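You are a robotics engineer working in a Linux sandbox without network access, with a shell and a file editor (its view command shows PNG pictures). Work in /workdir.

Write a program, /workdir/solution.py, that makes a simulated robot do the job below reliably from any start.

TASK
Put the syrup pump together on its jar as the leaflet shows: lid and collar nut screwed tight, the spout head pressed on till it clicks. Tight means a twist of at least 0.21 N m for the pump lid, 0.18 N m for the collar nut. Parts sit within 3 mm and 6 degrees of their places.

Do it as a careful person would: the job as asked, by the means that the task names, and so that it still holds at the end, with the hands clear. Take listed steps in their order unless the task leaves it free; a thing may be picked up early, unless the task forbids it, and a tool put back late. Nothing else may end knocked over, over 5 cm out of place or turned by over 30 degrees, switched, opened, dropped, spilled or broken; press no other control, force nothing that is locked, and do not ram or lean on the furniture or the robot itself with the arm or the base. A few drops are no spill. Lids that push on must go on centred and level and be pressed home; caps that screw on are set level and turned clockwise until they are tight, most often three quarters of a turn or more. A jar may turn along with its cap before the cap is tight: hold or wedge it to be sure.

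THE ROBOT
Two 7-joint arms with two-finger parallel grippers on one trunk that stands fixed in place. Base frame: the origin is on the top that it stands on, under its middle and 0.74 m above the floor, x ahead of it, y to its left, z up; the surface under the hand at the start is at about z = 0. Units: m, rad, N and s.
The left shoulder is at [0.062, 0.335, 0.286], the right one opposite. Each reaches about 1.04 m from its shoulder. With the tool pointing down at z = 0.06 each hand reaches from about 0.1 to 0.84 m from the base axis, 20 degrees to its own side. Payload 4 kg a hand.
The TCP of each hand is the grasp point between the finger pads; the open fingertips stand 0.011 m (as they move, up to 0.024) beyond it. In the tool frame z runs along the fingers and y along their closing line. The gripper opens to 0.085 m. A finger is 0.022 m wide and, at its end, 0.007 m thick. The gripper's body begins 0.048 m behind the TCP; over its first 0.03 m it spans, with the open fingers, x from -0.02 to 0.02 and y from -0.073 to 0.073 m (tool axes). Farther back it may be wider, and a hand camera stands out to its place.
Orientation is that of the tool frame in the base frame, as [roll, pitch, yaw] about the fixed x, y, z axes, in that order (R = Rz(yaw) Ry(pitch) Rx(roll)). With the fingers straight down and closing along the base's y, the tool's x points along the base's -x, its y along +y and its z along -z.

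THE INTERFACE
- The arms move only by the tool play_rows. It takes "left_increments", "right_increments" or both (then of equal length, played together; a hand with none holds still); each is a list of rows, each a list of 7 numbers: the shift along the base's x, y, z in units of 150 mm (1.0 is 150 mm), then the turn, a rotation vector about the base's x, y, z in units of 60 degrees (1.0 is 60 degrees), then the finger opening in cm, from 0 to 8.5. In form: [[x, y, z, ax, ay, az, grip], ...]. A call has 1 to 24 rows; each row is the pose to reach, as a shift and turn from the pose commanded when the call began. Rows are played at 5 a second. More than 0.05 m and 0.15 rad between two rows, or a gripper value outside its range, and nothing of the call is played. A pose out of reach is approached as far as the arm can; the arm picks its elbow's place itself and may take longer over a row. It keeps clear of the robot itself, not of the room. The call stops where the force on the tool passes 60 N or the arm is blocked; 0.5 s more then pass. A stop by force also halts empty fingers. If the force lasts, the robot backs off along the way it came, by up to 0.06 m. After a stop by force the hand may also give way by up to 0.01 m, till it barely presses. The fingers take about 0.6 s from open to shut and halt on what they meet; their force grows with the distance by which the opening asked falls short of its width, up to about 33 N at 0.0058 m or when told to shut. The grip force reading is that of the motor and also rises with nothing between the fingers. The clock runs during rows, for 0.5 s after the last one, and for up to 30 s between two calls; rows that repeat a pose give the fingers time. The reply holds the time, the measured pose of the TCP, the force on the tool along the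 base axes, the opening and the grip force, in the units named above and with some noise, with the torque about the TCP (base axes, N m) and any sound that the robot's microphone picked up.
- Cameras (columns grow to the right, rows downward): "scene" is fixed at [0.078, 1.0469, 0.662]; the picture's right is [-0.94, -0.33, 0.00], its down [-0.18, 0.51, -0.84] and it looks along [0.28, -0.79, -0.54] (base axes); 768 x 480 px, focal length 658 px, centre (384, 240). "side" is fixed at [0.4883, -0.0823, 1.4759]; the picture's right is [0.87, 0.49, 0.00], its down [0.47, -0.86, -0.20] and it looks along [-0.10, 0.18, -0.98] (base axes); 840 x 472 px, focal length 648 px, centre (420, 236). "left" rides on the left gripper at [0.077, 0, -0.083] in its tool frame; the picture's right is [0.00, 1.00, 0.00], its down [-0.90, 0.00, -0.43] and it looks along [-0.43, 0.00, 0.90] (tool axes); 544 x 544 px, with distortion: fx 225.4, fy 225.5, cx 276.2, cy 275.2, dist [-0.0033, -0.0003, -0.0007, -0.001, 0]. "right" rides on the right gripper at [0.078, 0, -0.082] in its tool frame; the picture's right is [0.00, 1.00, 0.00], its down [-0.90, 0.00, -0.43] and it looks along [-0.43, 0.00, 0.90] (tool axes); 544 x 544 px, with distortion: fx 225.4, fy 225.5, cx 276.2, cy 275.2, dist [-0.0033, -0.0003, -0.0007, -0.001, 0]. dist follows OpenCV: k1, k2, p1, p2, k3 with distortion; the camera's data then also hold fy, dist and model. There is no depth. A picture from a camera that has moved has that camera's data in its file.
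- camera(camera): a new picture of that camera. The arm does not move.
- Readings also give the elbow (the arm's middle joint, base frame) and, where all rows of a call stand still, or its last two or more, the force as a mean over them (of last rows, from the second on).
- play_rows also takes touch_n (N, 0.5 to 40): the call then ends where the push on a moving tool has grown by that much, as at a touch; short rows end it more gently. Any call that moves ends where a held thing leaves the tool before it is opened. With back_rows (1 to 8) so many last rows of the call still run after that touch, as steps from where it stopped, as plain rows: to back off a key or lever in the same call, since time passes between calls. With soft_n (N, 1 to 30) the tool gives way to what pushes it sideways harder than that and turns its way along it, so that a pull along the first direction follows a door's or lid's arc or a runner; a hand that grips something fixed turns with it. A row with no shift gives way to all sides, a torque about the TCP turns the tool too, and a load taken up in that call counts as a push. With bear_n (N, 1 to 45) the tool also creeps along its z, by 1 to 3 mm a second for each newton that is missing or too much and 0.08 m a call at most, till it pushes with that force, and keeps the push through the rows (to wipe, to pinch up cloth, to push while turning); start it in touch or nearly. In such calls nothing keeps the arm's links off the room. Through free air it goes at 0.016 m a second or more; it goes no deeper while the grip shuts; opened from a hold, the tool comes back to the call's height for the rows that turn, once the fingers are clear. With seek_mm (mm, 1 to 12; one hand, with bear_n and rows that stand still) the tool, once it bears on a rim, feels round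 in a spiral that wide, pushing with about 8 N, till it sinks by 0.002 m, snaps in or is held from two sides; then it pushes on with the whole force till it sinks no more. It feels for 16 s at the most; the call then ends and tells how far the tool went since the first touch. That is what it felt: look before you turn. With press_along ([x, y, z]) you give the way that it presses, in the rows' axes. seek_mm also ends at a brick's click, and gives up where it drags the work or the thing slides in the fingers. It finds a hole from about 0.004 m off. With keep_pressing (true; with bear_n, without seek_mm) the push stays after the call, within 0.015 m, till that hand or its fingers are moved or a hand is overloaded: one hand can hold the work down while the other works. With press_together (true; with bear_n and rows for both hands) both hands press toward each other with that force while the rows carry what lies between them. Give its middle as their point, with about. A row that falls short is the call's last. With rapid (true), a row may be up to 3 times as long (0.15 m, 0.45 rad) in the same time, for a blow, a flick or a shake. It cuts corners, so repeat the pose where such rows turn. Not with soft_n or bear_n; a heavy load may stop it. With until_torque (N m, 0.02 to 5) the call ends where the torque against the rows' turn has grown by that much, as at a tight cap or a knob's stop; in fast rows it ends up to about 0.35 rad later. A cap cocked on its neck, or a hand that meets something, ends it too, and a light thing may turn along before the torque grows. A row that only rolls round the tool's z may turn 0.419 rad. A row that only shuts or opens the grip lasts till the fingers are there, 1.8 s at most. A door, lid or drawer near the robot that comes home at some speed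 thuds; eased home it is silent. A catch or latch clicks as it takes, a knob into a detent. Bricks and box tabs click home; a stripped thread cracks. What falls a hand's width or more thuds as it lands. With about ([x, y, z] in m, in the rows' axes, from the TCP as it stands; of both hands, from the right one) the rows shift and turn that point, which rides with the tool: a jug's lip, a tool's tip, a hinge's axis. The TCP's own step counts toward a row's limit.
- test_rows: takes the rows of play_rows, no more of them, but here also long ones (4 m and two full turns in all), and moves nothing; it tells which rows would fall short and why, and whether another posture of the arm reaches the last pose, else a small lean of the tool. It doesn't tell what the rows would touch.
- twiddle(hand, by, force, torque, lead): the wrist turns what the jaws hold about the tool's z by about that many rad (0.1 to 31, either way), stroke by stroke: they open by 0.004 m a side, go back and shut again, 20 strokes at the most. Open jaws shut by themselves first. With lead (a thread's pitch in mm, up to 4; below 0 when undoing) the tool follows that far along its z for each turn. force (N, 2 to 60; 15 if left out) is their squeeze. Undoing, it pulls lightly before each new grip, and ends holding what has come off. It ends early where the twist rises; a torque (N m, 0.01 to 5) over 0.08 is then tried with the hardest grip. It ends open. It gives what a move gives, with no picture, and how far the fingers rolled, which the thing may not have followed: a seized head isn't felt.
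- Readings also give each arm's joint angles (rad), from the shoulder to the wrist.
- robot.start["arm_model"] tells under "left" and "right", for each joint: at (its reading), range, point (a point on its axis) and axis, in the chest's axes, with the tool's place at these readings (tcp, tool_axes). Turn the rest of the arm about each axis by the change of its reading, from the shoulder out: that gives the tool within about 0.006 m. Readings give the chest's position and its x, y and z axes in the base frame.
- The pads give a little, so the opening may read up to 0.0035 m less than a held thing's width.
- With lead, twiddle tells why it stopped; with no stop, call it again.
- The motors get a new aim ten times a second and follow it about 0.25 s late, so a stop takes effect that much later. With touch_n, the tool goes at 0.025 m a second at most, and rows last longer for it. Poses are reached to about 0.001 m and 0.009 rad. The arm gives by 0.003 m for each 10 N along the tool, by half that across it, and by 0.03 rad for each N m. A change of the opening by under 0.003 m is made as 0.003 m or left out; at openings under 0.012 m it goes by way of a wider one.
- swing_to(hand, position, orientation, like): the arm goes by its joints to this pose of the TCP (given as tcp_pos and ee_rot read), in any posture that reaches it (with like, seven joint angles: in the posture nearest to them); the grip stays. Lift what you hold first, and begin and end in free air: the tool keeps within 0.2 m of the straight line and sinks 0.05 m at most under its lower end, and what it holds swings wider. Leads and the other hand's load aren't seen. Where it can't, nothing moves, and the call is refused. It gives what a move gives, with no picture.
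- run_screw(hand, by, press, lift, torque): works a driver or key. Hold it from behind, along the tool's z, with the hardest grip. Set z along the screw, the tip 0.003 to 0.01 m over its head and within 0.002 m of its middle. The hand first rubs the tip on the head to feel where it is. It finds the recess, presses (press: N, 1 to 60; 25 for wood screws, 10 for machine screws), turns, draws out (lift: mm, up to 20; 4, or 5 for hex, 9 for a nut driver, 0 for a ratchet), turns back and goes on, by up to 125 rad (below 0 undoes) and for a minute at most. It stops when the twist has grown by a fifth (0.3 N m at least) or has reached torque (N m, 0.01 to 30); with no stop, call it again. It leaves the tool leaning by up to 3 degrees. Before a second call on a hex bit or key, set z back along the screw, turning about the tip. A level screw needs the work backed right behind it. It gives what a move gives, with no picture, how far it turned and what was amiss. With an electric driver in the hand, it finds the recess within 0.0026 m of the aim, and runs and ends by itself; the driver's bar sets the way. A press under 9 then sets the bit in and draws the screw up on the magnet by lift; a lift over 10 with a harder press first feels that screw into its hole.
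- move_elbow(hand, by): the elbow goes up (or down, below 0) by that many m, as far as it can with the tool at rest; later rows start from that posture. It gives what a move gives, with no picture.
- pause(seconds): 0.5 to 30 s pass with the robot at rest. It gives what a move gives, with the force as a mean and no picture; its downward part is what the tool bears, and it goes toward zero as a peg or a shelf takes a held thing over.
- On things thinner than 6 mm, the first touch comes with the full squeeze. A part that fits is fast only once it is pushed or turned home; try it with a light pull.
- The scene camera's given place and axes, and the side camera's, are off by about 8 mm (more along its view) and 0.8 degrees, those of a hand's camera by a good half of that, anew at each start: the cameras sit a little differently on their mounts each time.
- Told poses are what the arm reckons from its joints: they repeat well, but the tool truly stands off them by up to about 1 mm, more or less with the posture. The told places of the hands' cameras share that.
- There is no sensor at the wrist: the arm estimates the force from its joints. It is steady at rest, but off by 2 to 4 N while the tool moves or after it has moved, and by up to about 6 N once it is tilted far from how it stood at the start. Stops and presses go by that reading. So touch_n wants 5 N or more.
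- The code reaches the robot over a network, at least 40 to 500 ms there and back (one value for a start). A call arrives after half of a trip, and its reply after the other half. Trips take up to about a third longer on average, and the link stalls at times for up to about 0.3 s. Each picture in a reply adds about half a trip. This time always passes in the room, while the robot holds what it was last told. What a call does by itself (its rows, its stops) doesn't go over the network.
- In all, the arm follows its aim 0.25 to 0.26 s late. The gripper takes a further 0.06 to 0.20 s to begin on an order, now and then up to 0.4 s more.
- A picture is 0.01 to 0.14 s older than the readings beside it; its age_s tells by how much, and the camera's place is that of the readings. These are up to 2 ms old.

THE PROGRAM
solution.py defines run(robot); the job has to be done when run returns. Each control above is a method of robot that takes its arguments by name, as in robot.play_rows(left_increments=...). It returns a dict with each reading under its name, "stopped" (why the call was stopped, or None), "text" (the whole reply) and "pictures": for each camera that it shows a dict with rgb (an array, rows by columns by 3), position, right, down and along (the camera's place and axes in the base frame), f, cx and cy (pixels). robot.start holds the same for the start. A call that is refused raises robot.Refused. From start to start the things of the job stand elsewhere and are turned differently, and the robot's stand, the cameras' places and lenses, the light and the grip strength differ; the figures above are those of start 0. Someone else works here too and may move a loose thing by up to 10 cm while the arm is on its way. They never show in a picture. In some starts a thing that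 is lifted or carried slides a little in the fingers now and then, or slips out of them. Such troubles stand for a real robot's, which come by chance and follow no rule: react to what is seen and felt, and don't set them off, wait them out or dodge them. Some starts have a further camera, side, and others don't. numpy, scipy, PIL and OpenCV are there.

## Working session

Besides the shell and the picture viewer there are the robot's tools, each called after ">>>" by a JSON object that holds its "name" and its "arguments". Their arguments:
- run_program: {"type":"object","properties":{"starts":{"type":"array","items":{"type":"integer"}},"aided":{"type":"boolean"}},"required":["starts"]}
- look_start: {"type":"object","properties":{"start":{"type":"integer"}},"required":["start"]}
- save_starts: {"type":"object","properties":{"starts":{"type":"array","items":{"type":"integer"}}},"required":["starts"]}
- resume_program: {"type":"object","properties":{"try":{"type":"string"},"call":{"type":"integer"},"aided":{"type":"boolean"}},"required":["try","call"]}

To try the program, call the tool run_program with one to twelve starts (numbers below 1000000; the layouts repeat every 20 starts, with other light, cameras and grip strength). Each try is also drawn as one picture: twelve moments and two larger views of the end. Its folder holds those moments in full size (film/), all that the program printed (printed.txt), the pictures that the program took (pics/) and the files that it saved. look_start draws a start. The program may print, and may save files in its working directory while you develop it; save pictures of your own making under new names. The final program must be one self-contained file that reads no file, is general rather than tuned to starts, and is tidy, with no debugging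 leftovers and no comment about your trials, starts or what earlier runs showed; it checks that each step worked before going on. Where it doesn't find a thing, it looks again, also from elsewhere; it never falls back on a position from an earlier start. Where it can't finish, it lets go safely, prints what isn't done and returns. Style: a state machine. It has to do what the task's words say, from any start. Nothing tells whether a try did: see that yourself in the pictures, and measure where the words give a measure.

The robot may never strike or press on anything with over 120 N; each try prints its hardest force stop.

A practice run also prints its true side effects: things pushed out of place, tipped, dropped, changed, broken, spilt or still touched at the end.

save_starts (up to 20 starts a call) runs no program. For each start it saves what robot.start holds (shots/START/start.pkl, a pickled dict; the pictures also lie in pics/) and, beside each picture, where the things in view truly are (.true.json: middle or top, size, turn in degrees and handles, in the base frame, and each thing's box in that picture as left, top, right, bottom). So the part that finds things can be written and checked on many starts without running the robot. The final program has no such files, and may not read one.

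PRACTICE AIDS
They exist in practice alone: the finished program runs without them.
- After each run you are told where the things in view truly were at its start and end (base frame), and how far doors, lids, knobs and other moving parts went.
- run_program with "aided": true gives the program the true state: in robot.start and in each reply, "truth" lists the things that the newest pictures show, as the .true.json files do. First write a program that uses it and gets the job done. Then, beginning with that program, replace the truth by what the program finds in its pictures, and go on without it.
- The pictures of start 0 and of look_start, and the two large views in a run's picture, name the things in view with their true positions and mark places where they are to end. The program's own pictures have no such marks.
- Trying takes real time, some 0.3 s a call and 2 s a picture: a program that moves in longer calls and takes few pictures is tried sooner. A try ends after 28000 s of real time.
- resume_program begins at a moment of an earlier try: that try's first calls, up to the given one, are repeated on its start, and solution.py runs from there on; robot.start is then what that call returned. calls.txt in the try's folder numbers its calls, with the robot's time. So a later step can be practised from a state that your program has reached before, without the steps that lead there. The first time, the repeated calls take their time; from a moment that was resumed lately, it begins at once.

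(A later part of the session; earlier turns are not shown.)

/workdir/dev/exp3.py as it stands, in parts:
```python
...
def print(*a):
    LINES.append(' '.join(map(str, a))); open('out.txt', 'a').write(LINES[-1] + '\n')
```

```bash
cd /workdir && cat src/60_finding.py src/65_eyes.py
```

```text
# ----------------------------------------------------------------------------
# Finding things: where their colour shows in all views, which pose explains the edges there
# ----------------------------------------------------------------------------

CELL = 0.003
TOP_SIZE = np.array([1.25, 0.88])
LEVEL = np.eye(3)[:2]
HUNCH, LIKELY, SURE = 0.4, 0.6, 0.88


def top_grid(corners, cell):
    """Points on the top between two corners."""
    x, y = np.meshgrid(*[np.arange(low, high, cell) for low, high in np.transpose(corners)], indexing="ij")
    return np.stack([x, y, np.zeros_like(x)], axis=-1)


def top_samples(views, image_of):
    """The pixels that show the middle of the top, taken from an image of each view."""
    spots = top_grid([(0.03, -0.36), (0.63, 0.42)], 0.018).reshape(-1, 3)
    return np.vstack([look_up(image_of(view), view.project(spots[view.sees(spots)])) for view in views])


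def wood_shade(views):
    """The usual shade of the top in these views."""
    samples = top_samples(views, View.shades)
    return np.median(samples[samples[:, 0] < np.percentile(samples[:, 0], 30) + 0.12], axis=0)


def glare_in(views):
    """The share of the top that is burnt out in these views, beyond what glints and white things make up."""
    return max(0.0, np.mean(np.median(top_samples(views, lambda view: view.tones), axis=1) > 245) - 0.1)


def top_corners(views):
    """Two opposite corners of the top: where a rectangle of its size, either way round, covers the most wood."""
    grid = top_grid([(-0.4, -1.1), (1.4, 1.1)], 0.005)
    spots = grid.reshape(-1, 3)
    seen = np.array([view.sees(spots) / length(spots - view.eye) ** 2 for view in views])
    wood = np.array([look_up(view.tint("wood"), view.project(spots)) for view in views])
    vote = (seen * (wood - 0.4)).sum(axis=0).reshape(grid.shape[:2])
    options = []
    for size in (TOP_SIZE, TOP_SIZE[::-1]):
        cover = ndimage.uniform_filter(vote, np.rint(size / 0.005).astype(int), mode="constant")
        middle = grid[np.unravel_index(np.argmax(cover), cover.shape)][:2]
        options.append((cover.max(), np.array([middle - size / 2, middle + size / 2])))
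    return max(options, key=score_of)[1]


def likeness(thing, pose, views, screens=(), step=0.0, count=0):
    """How well edges and colour bear the thing out (about 1 where it is), and its pose, at the best level shift."""
    offsets = (np.array(list(np.ndindex(2 * count + 1, 2 * count + 1))) - count) * step @ LEVEL
    centre, total, weight = transform(pose, thing.centre), np.zeros(len(offsets)), 200 if thing is LEAFLET else 10
    for view in views:
        points, pixels, normals = view.edges(thing.shapes, pose, screens)
        skin = transform(pose, thing.skin)
        skin = view.project(skin[view.sees(skin, screens)])
        if len(points) < 6:
            continue
        moves = (view.project(centre + offsets) - view.project(centre))[:, None]
        blur = 2.0 ** np.clip(np.rint(np.log2(0.4 * step * view.focal[0] / length(centre - view.eye) + 0.5)), -0.5, 3)
        twice = np.column_stack([normals[:, 0] ** 2 - normals[:, 1] ** 2, 2 * normals[:, 0] * normals[:, 1]])
        sparse = slice(None, None, 1 + len(points) // 150)
        score = np.sum(look_up(view.grain(blur), pixels[sparse] + moves) * twice[sparse], axis=2).mean(axis=1)
        if len(skin):
            rim = cv2.convexHull(view.project(transform(pose, thing.body)).astype(np.float32))[:, 0]
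            rim = np.vstack([rim + share * (np.roll(rim, 1, axis=0) - rim) for share in (0, 0.33, 0.67)])
            halo = rim + 0.1 * (rim - rim.mean(axis=0)) + 2 * unit(rim - rim.mean(axis=0))
            inside, outside = (look_up(view.tint(thing.colour), spots + moves).mean(axis=1) for spots in (skin, halo))
            score = (score + inside - 0.7 * outside) / 2
        total += len(points) * score
        weight += len(points)
    return total.max() / weight / thing.clarity, pose_of(offsets[np.argmax(total)]) @ pose


def likely_spots(thing, views, world):
    """The places, best first, where a patch of the thing's colour and size shows from all sides."""
    grid = top_grid(world.top + [[0.015], [-0.015]], CELL)
    if RACK in world.poses and thing not in (JAR, LEAFLET):
        grid[(np.abs(transform(inverse(world.poses[RACK]), grid))[..., :2] < (0.11, 0.035)).all(axis=2), 2] = 0.008
    covers = [(other, pose) for other, pose in world.others(thing) if other is not RACK]
    if LID in world.stacked and thing is not JAR:
        grid[length(grid[..., :2] - world.poses[LID][:2, 3]) < LID.size, 2] = world.poses[LID][2, 3] + 0.0133
    level = grid + UP * {JAR.name: 0.11, LEAFLET.name: 0.06}.get(thing.name, min(thing.height / 2, 0.014))
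    shown, seen = np.zeros(grid.shape[:2]), np.zeros(grid.shape[:2])
    for view in views:
        pixels = view.project(level).astype(np.float32)
        open_ = view.block(view.free.copy(), [transform(pose, hull) for other, pose in covers for hull in other.hulls])
        in_sight = np.isinf(np.where(grid[..., 2] > 0.05, look_up(view.free, pixels), look_up(open_, pixels)))
        weight = in_sight / length(level - view.eye) ** 2
        shown += weight * cv2.remap(view.tint(thing.colour), pixels, None, cv2.INTER_LINEAR)
        seen += weight
    share = shown / (seen + 2)
    near, wide = (ndimage.uniform_filter(share, 1 + 2 * int(factor * thing.size / CELL), mode="nearest")
                  for factor in (0.7, 2.2))
    merit = near - 0.8 * wide
    if LEAFLET in world.poses and thing is not LEAFLET:
        merit[(np.abs(transform(inverse(world.poses[LEAFLET]), grid))[..., :2] < (0.21, 0.096)).all(axis=2)] = 0
    while merit.max() > 0.04:
        peak = np.unravel_index(np.argmax(merit), merit.shape)
        labels = ndimage.label((merit > 0.5 * merit[peak]) & (length(grid - grid[peak]) < 5 * thing.size))[0]
        patch = labels == labels[peak]
        yield np.r_[grid[patch].mean(axis=0)[:2], grid[peak][2]]
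        merit[ndimage.distance_transform_edt(~patch) * CELL < 0.7 * thing.size] = 0


def nearest(views, point, screens=()):
    """The five views nearest to the point; those that show it come first."""
    return sorted(views, key=lambda view: length(view.eye - point) + (not view.sees(point[None], screens)[0]))[:5]


def settle(thing, pose, views, screens, sway):
    """Fit a thing that may be off by about sway: as it would rest and, unless it stands flat, also free to lean.

    Gives the score, which is about 1 where the thing is, and the pose.
    """
    levelled, reach, finds = thing.levelled(pose), int(np.clip(sway / 0.004, 3, 10)), []
    floor = thing.lowest(pose) * (thing.lowest(pose) > 0.004)
    for loose in (False, True) if abs(pose[2, 2]) < 0.999 else (False,):
        guess = pose if loose else shift(z=floor - thing.lowest(levelled)) @ levelled
        rise, lean = (0.003, 0.08) if loose else (0.0003, 0.0003)
        ways = freedom([*sway * LEVEL, rise * UP], [*lean * LEVEL, 0.15 * UP])
        found, match = fit(thing.shapes, guess, views, ways, None, screens, (reach, reach, 3, 2, 2))
        doubt = loose * (0.04 + 18 * max(0, -thing.lowest(found)))
        finds.append((0.7 * (likeness(thing, found, views, screens)[0] + match) - doubt, found))
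    return max(finds, key=score_of)


def examine(thing, spot, views, screens):
    """The scores and poses of the ways in which the thing may lie near a spot, where most of it is in sight."""
    views = nearest(views, spot + UP * min(thing.height / 2, 0.1), screens)
    step, trials = max(0.0015, thing.size / 5), []
    for rest in thing.rests + thing.leans:
        spread = np.sqrt(np.mean(length(transform(rest, thing.cloud - thing.centre)[:, :2]) ** 2))
        count = 1 if thing.round and abs(rest[2, 2]) > 0.999 else int(np.clip(np.pi * spread / step, 8, 40))
        attitudes = [turn(z=2 * np.pi * i / count) @ rest for i in range(count)]
        sweep = [likeness(thing, thing.resting(attitude, spot), views[:3], (), step, 6) for attitude in attitudes]
        trials += sorted(sweep, key=score_of, reverse=True)[:3]
    best = max(trials, key=score_of)[0]
    finds = [settle(thing, pose @ turn(z=angle), views, screens, 3 * step)
             for score, pose in trials if score > 0.7 * best for angle in windings(thing)]
    return [(score, pose) for score, pose in finds
            if max(view.sees(transform(pose, thing.cloud), screens).mean() for view in views) > 0.45 * (thing in STEPS)]


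def windings(thing):
    """The turns about its own axis in which to try a thing.

    Which way the spring's coils begin is not kept, and the spout head may have rolled a little in the fingers.
    """
    return {SPRING: np.arange(4) * np.pi / 2, SPOUT: (0, 0.07, -0.07, 0.14, -0.14)}.get(thing, (0,))


def refind(thing, pose, views, screens, span=0.008):
    """The score and pose of a thing that should be within about span of the given pose; a round one keeps its turn."""
    views = nearest(views, transform(pose, thing.centre))
    guesses = [likeness(thing, pose @ turn(z=angle), views, screens, span / 8, 8)[1] for angle in windings(thing)]
    score, found = max((settle(thing, guess, views, screens, span / 2) for guess in [pose, *guesses]), key=score_of)
    return score, found @ turn(z=yaw_of(inverse(found) @ pose) if thing.spins else 0)


def turned_as_seen(thing, pose, views, screens):
    """The pose turned about its z as the clearest view alone shows it: views that disagree a little skew a turn."""
    ways = freedom(0.002 * LEVEL, [0.06 * UP])
    fits = [fit(thing.shapes, pose, [view], ways, None, screens, (6, 4, 3, 2, 2)) for view in views]
    return pose @ turn(z=yaw_of(inverse(pose) @ max(fits, key=lambda item: item[1])[0]))


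def fit_held(part, view, inside):
    """Where the part sits in the tool's frame: as expected, unless the view shows that it slid or tipped.

    A round part has to show that more plainly than the spout head, whose nozzle is a long pointer.
    """
    x, y, z = view.tool[:3, :3].T
    expected, pivot, plainness = view.tool @ inside, transform(view.tool, (0, 0, 0.012)), 1 if part.spins else 0.1

    def attempt(drop, tip, looseness):
        ways = freedom([0.0007 * x, 0.0003 * y, 0.0007 * z, 0.003 * looseness * UP],
                       [0.003 * x, 0.04 * looseness * y, 0.003 * z, 0.03 * expected[:3, 2]])
        guess = pose_of(pivot - UP * drop) @ turn(*tip * y) @ pose_of(-pivot) @ expected
        pose, match = fit(part.shapes, guess, [view], ways, pivot, (), (5, 4, 3, 2, 2))
        rise, tipped = (transform(pose @ inverse(expected), pivot) - pivot)[2], lean_of(inverse(expected) @ pose)
        doubt = max(50 * rise, -5 * rise) + (0.07 * (looseness == 1) + min(0.2, 2.2 * tipped)) * plainness
        return match + 0.5 * likeness(part, pose, [view])[0] - doubt, pose

    slid = [attempt(drop, tip, 1) for drop in (0, 0.003, 0.006, 0.009, 0.013, 0.017)
            for tip in (0, 0.12, -0.12, 0.3, -0.3, 0.5, -0.5)]
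    return inverse(view.tool) @ max([attempt(0, 0, 0.15), *slid], key=score_of)[1]


def bore_contrast(view, jar):
    """How much lighter the middle of the barrel's floor is than its rim, seen straight down the bore.

    The floor is dark; the ball lights up its middle, and the spring then its rim too.
    """
    offsets = 0.0007 * (np.array(list(np.ndindex(5, 5))) - 2) @ LEVEL
    rings = [transform(jar, offsets[:, None] + circle(*ring, 24)[0]) for ring in ((0.0053, 0.091), (0.0092, 0.088))]
    middle, rim = np.median(look_up(view.shades()[..., 2], view.project(np.array(rings))), axis=2)
    return (middle - rim)[np.argmin(rim)]


def label_bearing(sightings):
    """The direction that the jar's dark label faces, or None as long as no end of it has been seen well.

    Each sighting is a view, with the jar's pose as it shows there.
    """
    out, votes = heading(np.arange(360) * DEGREE), np.zeros(360)
    for view, jar in sightings:
        facing, light = np.sum(unit((view.eye - jar[:3, 3] - out * JAR.size)[:, :2]) * out[:, :2], axis=1), []
        for height in (0.027, 0.040, 0.079, 0.092):
            points = jar[:3, 3] + out * JAR.size + UP * height
            pixels = view.project(points)[None].astype(np.float32)
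            seen = view.sees(points, [(LID, jar @ shift(z=LID.seat))]) & (facing > 0.3)
            light.append(np.where(seen, cv2.remap(view.shades()[..., 2], pixels, None, cv2.INTER_LINEAR)[0], np.nan))
        darker = np.fmax(*np.clip([light[0] - light[1], light[3] - light[2]], 0, 0.7))
        votes += np.nan_to_num(darker / 0.35 - 1) * facing
    cover = ndimage.uniform_filter1d(votes, LABEL_DEGREES, mode="wrap") * LABEL_DEGREES
    best = np.argmax(cover)
    distinct = cover[best] - max(cover[best - 8], cover[(best + 8) % 360])
    return best * DEGREE if cover[best] > 8 and distinct > 3 else None


class Eyes:
    """Takes views with the hand cameras and keeps the world up to date with them.

    misses are finds that were not borne out, and hunches the spots where something missing may have shown.
    """

    def __init__(self, rig, world):
        self.rig, self.world = rig, world
        self.first = rig.robot.start["pictures"]
        self.told = {arm: inverse(arm.pose) @ camera_pose(self.first[arm.name]) for arm in rig.arms}
        self.mounts, self.woods = {}, {}
        self.misses, self.hunches = [], []

    def shoot(self, arm):
        """A picture, with the tool's pose and the bodies that cover the robot in it."""
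        picture = self.rig.picture(arm)
        tool = camera_pose(picture) @ inverse(self.told[arm])
        covers = [transform(tool, hull) for hull in gripper_hulls(arm.opening)]
        covers += [post.hull() for post in self.world.posts]
        for each in self.rig.arms:
            centres, radii = each.outline(each.joints[None])
            spheres = list(zip(centres[0], radii))
            covers += [centre + 0.85 * radius * SPHERE for centre, radius in spheres[:9 if each is arm else None]]
        return picture, tool, covers

    def develop(self, arm, shots):
        """Views from shots; the first ones of a camera also show where it sits and how it renders the wood."""
        if arm not in self.mounts:
            self.mounts[arm] = find_mount([self.first[arm.name]] + [shot[0] for shot in shots], self.told[arm])
        views = []
        for picture, tool, covers in shots:
            view = View(picture, tool @ self.mounts[arm])
            view.block(view.free, covers)
            views.append(view)
        if arm not in self.woods:
            self.woods[arm], arm.glare = wood_shade(views), glare_in(views)
        for view, (_, tool, _) in zip(views, shots):
            view.wood, view.tool = self.woods[arm], tool
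        return views

    def look(self, arm):
        return self.develop(arm, [self.shoot(arm)])[0]

    def sights(self, arm, tools, thing, held=()):
        """For each tool pose, how many points on the thing's edges the camera would see; of the jar, only its top."""
        view = View(self.first[arm.name], self.mounts[arm])
        view.block(view.free, gripper_hulls(arm.order or arm.opening))
        model, pose = self.model(thing), self.world.poses[thing]

        def sight(tool):
            screens = [(other, inverse(tool) @ place) for other, place in self.world.others(thing)]
            points = view.edges(model.shapes, inverse(tool) @ pose, [*screens, *held])[0]
            return np.sum(transform(tool, points)[:, 2] > LID.seat - 0.005) if thing is JAR else len(points)
        return np.array([sight(tool) for tool in tools])

    def model(self, thing):
        return self.world.pump() if thing is JAR else thing

    def refind(self, thing, views):
        pose = self.world.poses[thing]
        return refind(self.model(thing), shift(z=-pose[2, 3] * (thing is JAR)) @ pose, views, self.world.others(thing))

    def is_there(self, thing, pose, views):
        """Whether the thing shows at that pose in the latest view that has much of it in sight."""
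        model, screens = self.model(thing), self.world.others(thing)
        counts = [len(view.edges(model.shapes, pose, screens)[0]) for view in views]
        latest = [view for view, count in zip(views, counts) if count >= 0.4 * max(counts)][-1:]
        if thing is JAR:
            return fit(model.shapes, pose, latest, freedom(0.001 * np.eye(3)), None, screens, (3, 2))[1] > 0.28
        match = fit(model.shapes, pose, latest, freedom(0.0003 * np.eye(3)), None, screens, (2,))[1]
        return match > (0.3 if thing is LID else 0.42) or likeness(model, pose, latest, screens)[0] > 0.8 * LIKELY

    def lies_otherwise(self, part, views):
        """Whether a close look shows a loose part in another attitude than was thought; if so, that is noted."""
        pose = self.world.poses[part]
        spot = np.r_[transform(pose, part.centre)[:2], max(0, part.lowest(pose))]
        finds = [self.discount(part, find) for find in examine(part, spot, views, self.world.others(part))]
        score, other = max(finds, key=score_of, default=(0, pose))
        turned = length(gap(pose, other)[1]) if part is SPOUT else lean_of(inverse(pose) @ other)
        alike = part is BALL or turned < 0.25 or part is SPRING and turned > np.pi - 0.25
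        if alike or score < max(LIKELY, self.discount(part, self.refind(part, views))[0] + 0.03):
            return False
        self.world.put(part, other)
        return True

    def find_on_pump(self, part, height, views):
        """The score of a part on the pump and its pose in the jar's frame: at the expected height, or higher."""
        jar, screens = self.world.poses[JAR], self.world.others(part)

        def tints(pose):
            skin = transform(pose, part.skin)
            shown = [look_up(view.tint(part.colour), view.project(skin[view.sees(skin, screens)])) for view in views]
            return np.concatenate([[0], *shown])

        spins = [jar @ shift(z=height) @ turn(z=spin * DEGREE) for spin in range(0, 360 if part is SPOUT else 1, 3)]
        merits = ndimage.gaussian_filter1d([np.sum(tints(pose) - 0.5) for pose in spins], 1, mode="wrap")
        guess = spins[np.argmax(merits)]
        ways = freedom([*0.0007 * LEVEL, 0.002 * UP], [*0.03 * LEVEL, 0.06 * UP])
        finds = []
        for rise in (0, 0.004, 0.008, 0.013, 0.02, 0.03, 0.045, 0.06):
            pose, match = fit(part.shapes, guess @ shift(z=rise), views, ways, None, screens, (4, 4, 3, 2, 2))
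            vivid = 0.7 * (tints(pose).mean() - 0.45) if part.colour in ("blue", "yellow", "red") else 0
            finds.append((1.6 * match + vivid - 0.15 * (rise > 0), pose))
        score, pose = max(finds, key=score_of)
        return score, inverse(jar) @ (pose if part.spins else turned_as_seen(part, pose, views, screens))

    def discount(self, thing, find, unusual=0.0):
        """A find counts for less each time that it was not borne out, and by unusual if the thing is overturned.

        So does a part that leans on nothing, or lies at the top's edge, where the background may pass for it.
        """
        score, pose = find
        missed = sum(other is thing and length(place[:3, 3] - pose[:3, 3]) < 0.015 and place[:3, 2] @ pose[:3, 2] > 0.5
                     for other, place in self.misses)
        score -= 0.12 * missed + unusual * (abs(pose - thing.rests[0])[2, 2] > 0.25)
        if thing in STEPS:
            cloud, leans = transform(pose, thing.cloud), length(gap(pose, thing.levelled(pose))[1]) > 0.15
            score -= 0.2 * (leans and self.world.distance(cloud, [thing], top=False).min() > 0.01)
            score -= 0.1 * (self.world.from_edge(cloud.mean(axis=0)) < 0.03)
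        return score, pose

    def finds(self, thing, views):
        """Lists of scores and poses, one for each place where the thing may be; the likeliest places come first."""
        world, screens = self.world, self.world.others(thing)
        if thing in world.poses:
            yield [self.refind(thing, views)]
        if thing is PLUNGER and RACK in world.poses:
            score, pose = refind(thing, world.poses[RACK] @ RACK_SOCKET, views, screens, 0.002)
            yield [(1.3 * score, pose)]
        if JAR in world.poses and thing is world.next_part() and thing not in IN_BORE:
            jar = world.poses[JAR]
            score, place = self.find_on_pump(thing, thing.landing, nearest(views, jar[:3, 3] + UP * thing.landing))
            yield [(score, jar @ place)]
        spots = list(islice(likely_spots(thing, views, world), 5))
        if thing is LEAFLET:
            spots[2:2] = [spot + 0.12 * heading(angle) for spot in spots[:2] for angle in np.arange(4) * np.pi / 2]
        for spot in spots:
            finds = examine(self.model(thing), spot, views, screens)
            if thing is LEAFLET:
                best = sorted(finds, key=score_of)[-1:]
                finds = [refind(thing, pose, views, screens, 0.09) for score, pose in best if score > LIKELY / 2]
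            yield [(score, pose) for score, pose in finds if world.has_room_for(thing, pose)]

    def update(self, views, keep=False):
        """Search for what is not known; unless told to keep it, see that the rest is still in its place."""
        world, self.hunches = self.world, []
        if world.top is None:
            world.top = top_corners(views)
        for thing in THINGS:
            if thing in world.stacked or keep and thing in world.poses:
                continue
            best = []
            for finds in filter(None, self.finds(thing, views)):
                best.append(max((self.discount(thing, find, 0.06) for find in finds), key=score_of))
                if best[-1][0] > SURE and thing is not LEAFLET:
                    break
            best.sort(key=score_of, reverse=True)
            if best and best[0][0] > LIKELY:
                world.put(thing, best[0][1])
            elif thing not in (RACK, LEAFLET):
                world.take(thing)
                self.hunches += islice(likely_spots(thing, views, world), 1)
                self.hunches += [transform(pose, thing.centre) for score, pose in best[:2] if score > HUNCH]
        if LEAFLET in world.poses:
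            world.place_wall()
```

```bash
cd /workdir && sed -n 30,50p runs/048_start322/calls.txt | cut -c1-400; ls runs/048_start322/film
```

```text
30 81.0 s play_rows
31 81.1 s camera
32 82.1 s play_rows
33 84.1 s play_rows
34 85.9 s play_rows
35 86.9 s play_rows
36 89.7 s play_rows
37 90.4 s play_rows
38 90.5 s camera
39 92.8 s play_rows
40 93.6 s play_rows
41 93.7 s camera
42 95.3 s play_rows
43 96.6 s play_rows
44 97.4 s play_rows
45 98.6 s play_rows
46 99.5 s play_rows
47 100.3 s play_rows
48 100.4 s camera
49 103.2 s move_elbow
50 108.9 s play_rows
00_0s.png
01_25s.png
02_77s.png
03_95s.png
04_116s.png
05_139s.png
06_182s.png
07_218s.png
08_265s.png
09_313s.png
10_367s.png
11_416s.png
```

```bash
cd /workdir && cat dev/plain_pics.py; python3 - <<'E'
import cv2, numpy as np
r='runs/048_start322/'
ims=[cv2.imread(r+'pics/%s.png'%n) for n in ('037_right','046_right','049_right')]
import glob
print(sorted(glob.glob(r+'pics/0[3-5]*png')))
E
```

```text
import glob,cv2,numpy as np,sys,json
def plain(run):
    calls=[int(l.split()[0]) for l in open(f'/workdir/runs/{run}/calls.txt') if l.strip().endswith('camera')]
    fs=[f for f in sorted(glob.glob(f'/workdir/runs/{run}/pics/*.png')) if '/000_' not in f]
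    assert len(calls)==len(fs),(len(calls),len(fs)); return dict(zip(calls,fs))
if __name__=='__main__':
    P=plain(sys.argv[1]); ims=[]; size=int(sys.argv[4]) if len(sys.argv)>4 else 380; c=int(sys.argv[3])
    for n in map(int,sys.argv[2].split(',')):
        im=cv2.resize(cv2.imread(P[n]),(size,size),interpolation=cv2.INTER_AREA)
        cv2.putText(im,f'{n} '+P[n].split('_')[-1][:-4],(5,18),0,0.6,(0,255,255),2); ims.append(im)
    ims+=[ims[0]*0]*(-len(ims)%c)
    cv2.imwrite('/workdir/view/s.png',np.vstack([np.hstack(ims[i:i+c]) for i in range(0,len(ims),c)]))
['runs/048_start322/pics/034_right.png', 'runs/048_start322/pics/037_right.png', 'runs/048_start322/pics/046_right.png', 'runs/048_start322/pics/049_right.png', 'runs/048_start322/pics/058_right.png']
```

View /workdir/runs/048_start322/film.png

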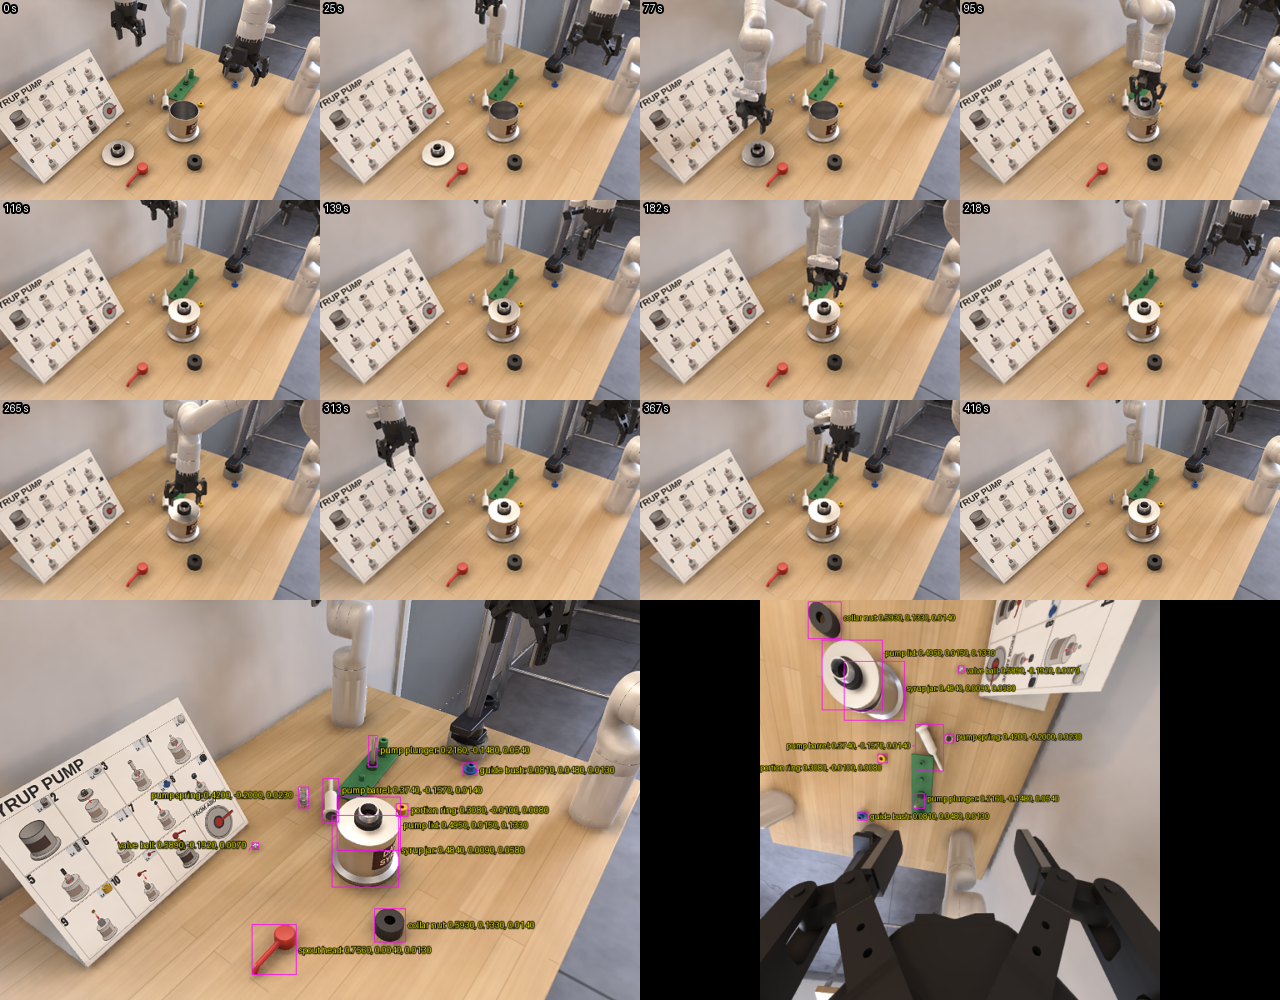

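```bash
cd /workdir && python3 - <<'E'
import cv2, numpy as np
r='runs/048_start322/'
ims=[cv2.imread(r+'pics/%s.png'%n) for n in ('037_right','046_right','049_right','058_right')]
ims=[cv2.resize(i,(640,640)) for i in ims]
cv2.imwrite('view/s.png',np.vstack([np.hstack(ims[:2]),np.hstack(ims[2:])]))
E
cat src/20_parts.py | sed -n 1,140p
```

```text
# ----------------------------------------------------------------------------
# The things of the job. A thing's frame has its origin in the middle of its foot, z up as it is built in.
# Dimensions in this table are in mm and degrees.
# ----------------------------------------------------------------------------

class Thing:
    """Something to find and keep clear of.

    Its first shape is its main body, which has the colour and is twice size wide.
    rests are the ways in which it can lie, as roll and pitch, the most upright first;
    leans are the pitches at which it may lean on something.
    clarity is the share of its edges and colour that a picture can show: polished steel shows little.
    """

    def __init__(self, name, colour, size, shapes, rests=((0, 0),), leans=(), solids=(), clarity=0.72):
        self.name, self.colour, self.size, self.shapes, self.clarity = name, colour, size / 1000, shapes, clarity
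        self.rests = [turn(y=pitch * DEGREE) @ turn(x=roll * DEGREE) for roll, pitch in rests]
        self.leans = [turn(y=pitch * DEGREE) for pitch in leans]
        self.solids = solids or [solid for shape in shapes for solid in shape.solids]
        self.hulls = [hull for shape in shapes for hull in shape.hulls]
        self.corners, self.cloud = np.vstack(self.hulls), np.vstack([shape.skin for shape in shapes])
        coloured = [shapes[0], *[shape for shape in shapes[1:] if isinstance(shape, Wire)]]
        self.skin = np.vstack([shape.skin for shape in coloured])
        self.body = np.vstack([hull for shape in coloured for hull in shape.hulls])
        self.round = all(isinstance(shape, (Lathe, Globe)) for shape in shapes)
        self.spins = self.round or len(shapes) == 1
        self.centre = shapes[0].skin.mean(axis=0) * (UP if self.spins else 1)
        self.height, self.reach = self.corners[:, 2].max(), length(self.corners - self.centre).max()

    def resting(self, attitude, spot):
        """The pose in which it rests in that attitude, with its centre over the spot."""
        return pose_of(spot - transform(attitude, self.centre) * (1, 1, 0) - UP * self.lowest(attitude)) @ attitude

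    def levelled(self, pose):
        """The pose turned about its centre into the nearest of the ways in which it can lie."""
        up, ups = pose[2, :3], np.array([rest[2, :3] for rest in self.rests])
        if self.spins:
            ups[:, :2] = np.outer(length(ups[:, :2]), unit(up[:2] + 1e-9))
        nearest_up = ups[np.argmax(ups @ up)]
        rotation = unit(np.cross(nearest_up, up)) * np.arccos(min(1, nearest_up @ up))
        return pose @ pose_of(self.centre) @ turn(*rotation) @ pose_of(-self.centre)

    def stays(self, pose):
        """Whether it keeps that attitude on the top when let go."""
        return length(gap(pose, self.levelled(pose))[1]) < 0.01

    def lowest(self, pose):
        return transform(pose, self.corners)[:, 2].min()


class Grip:
    """A place to pinch: so wide, at that height on the z of a frame in the part, and so far aside from it."""

    def __init__(self, width, height, aside=0, frame=np.eye(4)):
        self.width, self.aside, self.frame = width / 1000, aside / 1000, frame @ shift(z=height / 1000)


class Part(Thing):
    """A part of the pump.

    grips are the places to pinch it on its axis, the best first; odd_grips serve only to turn it over.
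    From a lean of topple it still drops back onto its foot. The heights of its foot over the top are:
    release, the highest at which to let go; landing, where it comes to rest; seat, when it is home.
    turns is how often it goes round on its thread from landing to seat, and askew how crooked it may sit there.
    """

    def __init__(self, *looks, grips, release, seat, landing=None, turns=0, odd_grips=(), topple=20, askew=4, **more):
        super().__init__(*looks, **more)
        self.grips, self.odd_grips = [Grip(*grip) for grip in grips], [Grip(*grip) for grip in odd_grips]
        self.release, self.seat, self.landing = release / 1000, seat / 1000, (landing or seat) / 1000
        self.thread, self.topple, self.askew = 2 * np.pi * turns, topple * DEGREE, askew * DEGREE

    def sits_true(self, place, height):
        """Whether a pose in the jar's frame is its place, with the foot at that height or a little under it."""
        wanted, ends = shift(z=np.clip(place[2, 3], height - 0.002, height)), np.outer((0, self.height), UP)
        return (length(transform(place, ends) - transform(wanted, ends)).min() < 0.003
                and lean_of(place) < self.askew and (self.spins or abs(yaw_of(place)) < 2 * DEGREE))


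def spring_course():
    turns = np.linspace(0, 9, 217)
    return heading(2 * np.pi * turns) * 9.2 + UP * np.interp(turns, (0, 1, 8, 9), (1.1, 2.4, 42.6, 43.9))[:, None]


def peg(x, radius, top, bore=0):
    return Lathe([(radius, 8), (radius, top), (bore, top), (bore, 8)], shift(x / 1000))


def on_sheet(x, up):
    """A point of the leaflet's sloping sheet, which faces -y."""
    return x, up * np.cos(60 * DEGREE) - 96, up * np.sin(60 * DEGREE) + 1


JAR = Thing("syrup jar", "grey", 54,
            [Lathe([(0, 0), (65, 0), (66, 12), (54, 18), (54, 115), (52.5, 115), (52.5, 8), (0, 8)])], clarity=0.62)
LABEL_DEGREES = 105
RACK = Thing("drain rack", "green", 35,
             [*[Panel([(-110, -35, z), (110, -35, z), (110, 35, z), (-110, 35, z)]) for z in (8, 0)],
              peg(85, 12, 54, 6), peg(25, 15, 20, 11.5), peg(-30, 7, 22), peg(-85, 9, 20, 5)])
RACK_SOCKET = shift(0.025, 0, 0.008)
LEAFLET = Thing("leaflet", "white", 100,
                [Panel([on_sheet(-210, 0), on_sheet(210, 0), on_sheet(210, 305), on_sheet(-210, 305)]),
                 Lines([(on_sheet(x, 9), on_sheet(x, 272)) for x in (-101.5, 0, 101.5)]
                       + [(on_sheet(-203, up), on_sheet(203, up)) for up in (96.5, 184.5, 272)])], clarity=0.5)
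LEAFLET.solids.append(Box(np.eye(4), (-0.21, 0.045, 0), (0.21, 0.1, 0.24)))

LID = Part("pump lid", "grey", 58,
           [Lathe([(57, 0), (58, 13.3), (25.8, 13.3), (25.8, 27.3), (18.1, 27.3), (18.1, 43.3),
                   (15.2, 43.3), (15.2, 11), (55, 11), (55, 0)])],
           rests=[(0, 0), (0, 143), (0, 180)], leans=(12, 30, 55, 80, 115), clarity=0.82,
           grips=[(51.6, 21), (36.2, 36)],
           odd_grips=[(2.5, height, aside) for height in (4, 0) for aside in (56.2, -56.2)],
           topple=60, release=112, landing=111, seat=105, turns=1.5, askew=1.3)
LID.solids[:1] = Cylinder(np.eye(4), 0.0575, 0, 0.011, bore=0.055), Cylinder(np.eye(4), 0.058, 0.011, 0.0133)
BARREL = Part("pump barrel", "white", 15,
              [Lathe([(5, 0), (5, 53.3), (14.1, 63.7), (14.1, 130.3), (18.1, 130.3), (18.1, 139),
                      (12.2, 139), (11, 136), (11, 68), (3, 68), (3, 0)])],
              rests=[(0, 86.6), (0, 180)], leans=(81,),
              grips=[(28.2, 112), (28.2, 96), (28.2, 80)], release=72, seat=18)
BALL = Part("valve ball", "grey", 6, [Globe(7)], clarity=0.52, grips=[(14, 7)], release=163, seat=84)
SPRING = Part("pump spring", "grey", 10, [Wire(spring_course(), 0.9)], solids=[Cylinder(np.eye(4), 0.0101, 0, 0.045)],
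              rests=[(0, 0), (0, 90)], leans=(50, 70), clarity=0.56,
              grips=[(20.2, 36), (20.2, 26)], release=146, seat=86)
PLUNGER = Part("pump plunger", "black", 9,
               [Lathe([(0, 0), (10.3, 0), (10.3, 15.5), (0, 15.5)]),
                Lathe([(5, 15.5), (5, 89), (3.4, 92.3), (0, 92.3), (0, 15.5)])],
               rests=[(0, 0), (0, 94)], leans=(30, 65), clarity=0.37,
               grips=[(10, 78), (10, 60)], release=135, seat=131)
BUSH = Part("guide bush", "blue", 15,
            [Lathe([(9.4, 0), (10.3, 1.5), (10.3, 8.1), (16.9, 8.1), (16.9, 11.3), (8.9, 11.3), (8.9, 25),
                    (5.4, 25.3), (5.4, 1.5), (6.6, 0)])],
            rests=[(0, 0), (0, 51), (0, 120), (0, 180)],
            grips=[(17.8, 19), (33.8, 9.7), (20.6, 1.5)], release=151, seat=149)
NUT = Part("collar nut", "black", 25,
           [Lathe([(25.3, 0), (25.3, 27.3), (9.9, 27.3), (9.9, 23.4), (20.5, 23.4), (20.5, 0)])],
           rests=[(0, 0), (0, 90), (0, 180)], leans=(25,), grips=[(50.6, 22), (50.6, 12), (50.6, 25.5)],
           release=147, landing=145.2, seat=136.3, turns=3)
RING = Part("portion ring", "yellow", 12, [Lathe([(11.8, 0), (11.8, 16.2), (5.4, 16.2), (5.4, 1.5), (6.6, 0)])],
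```

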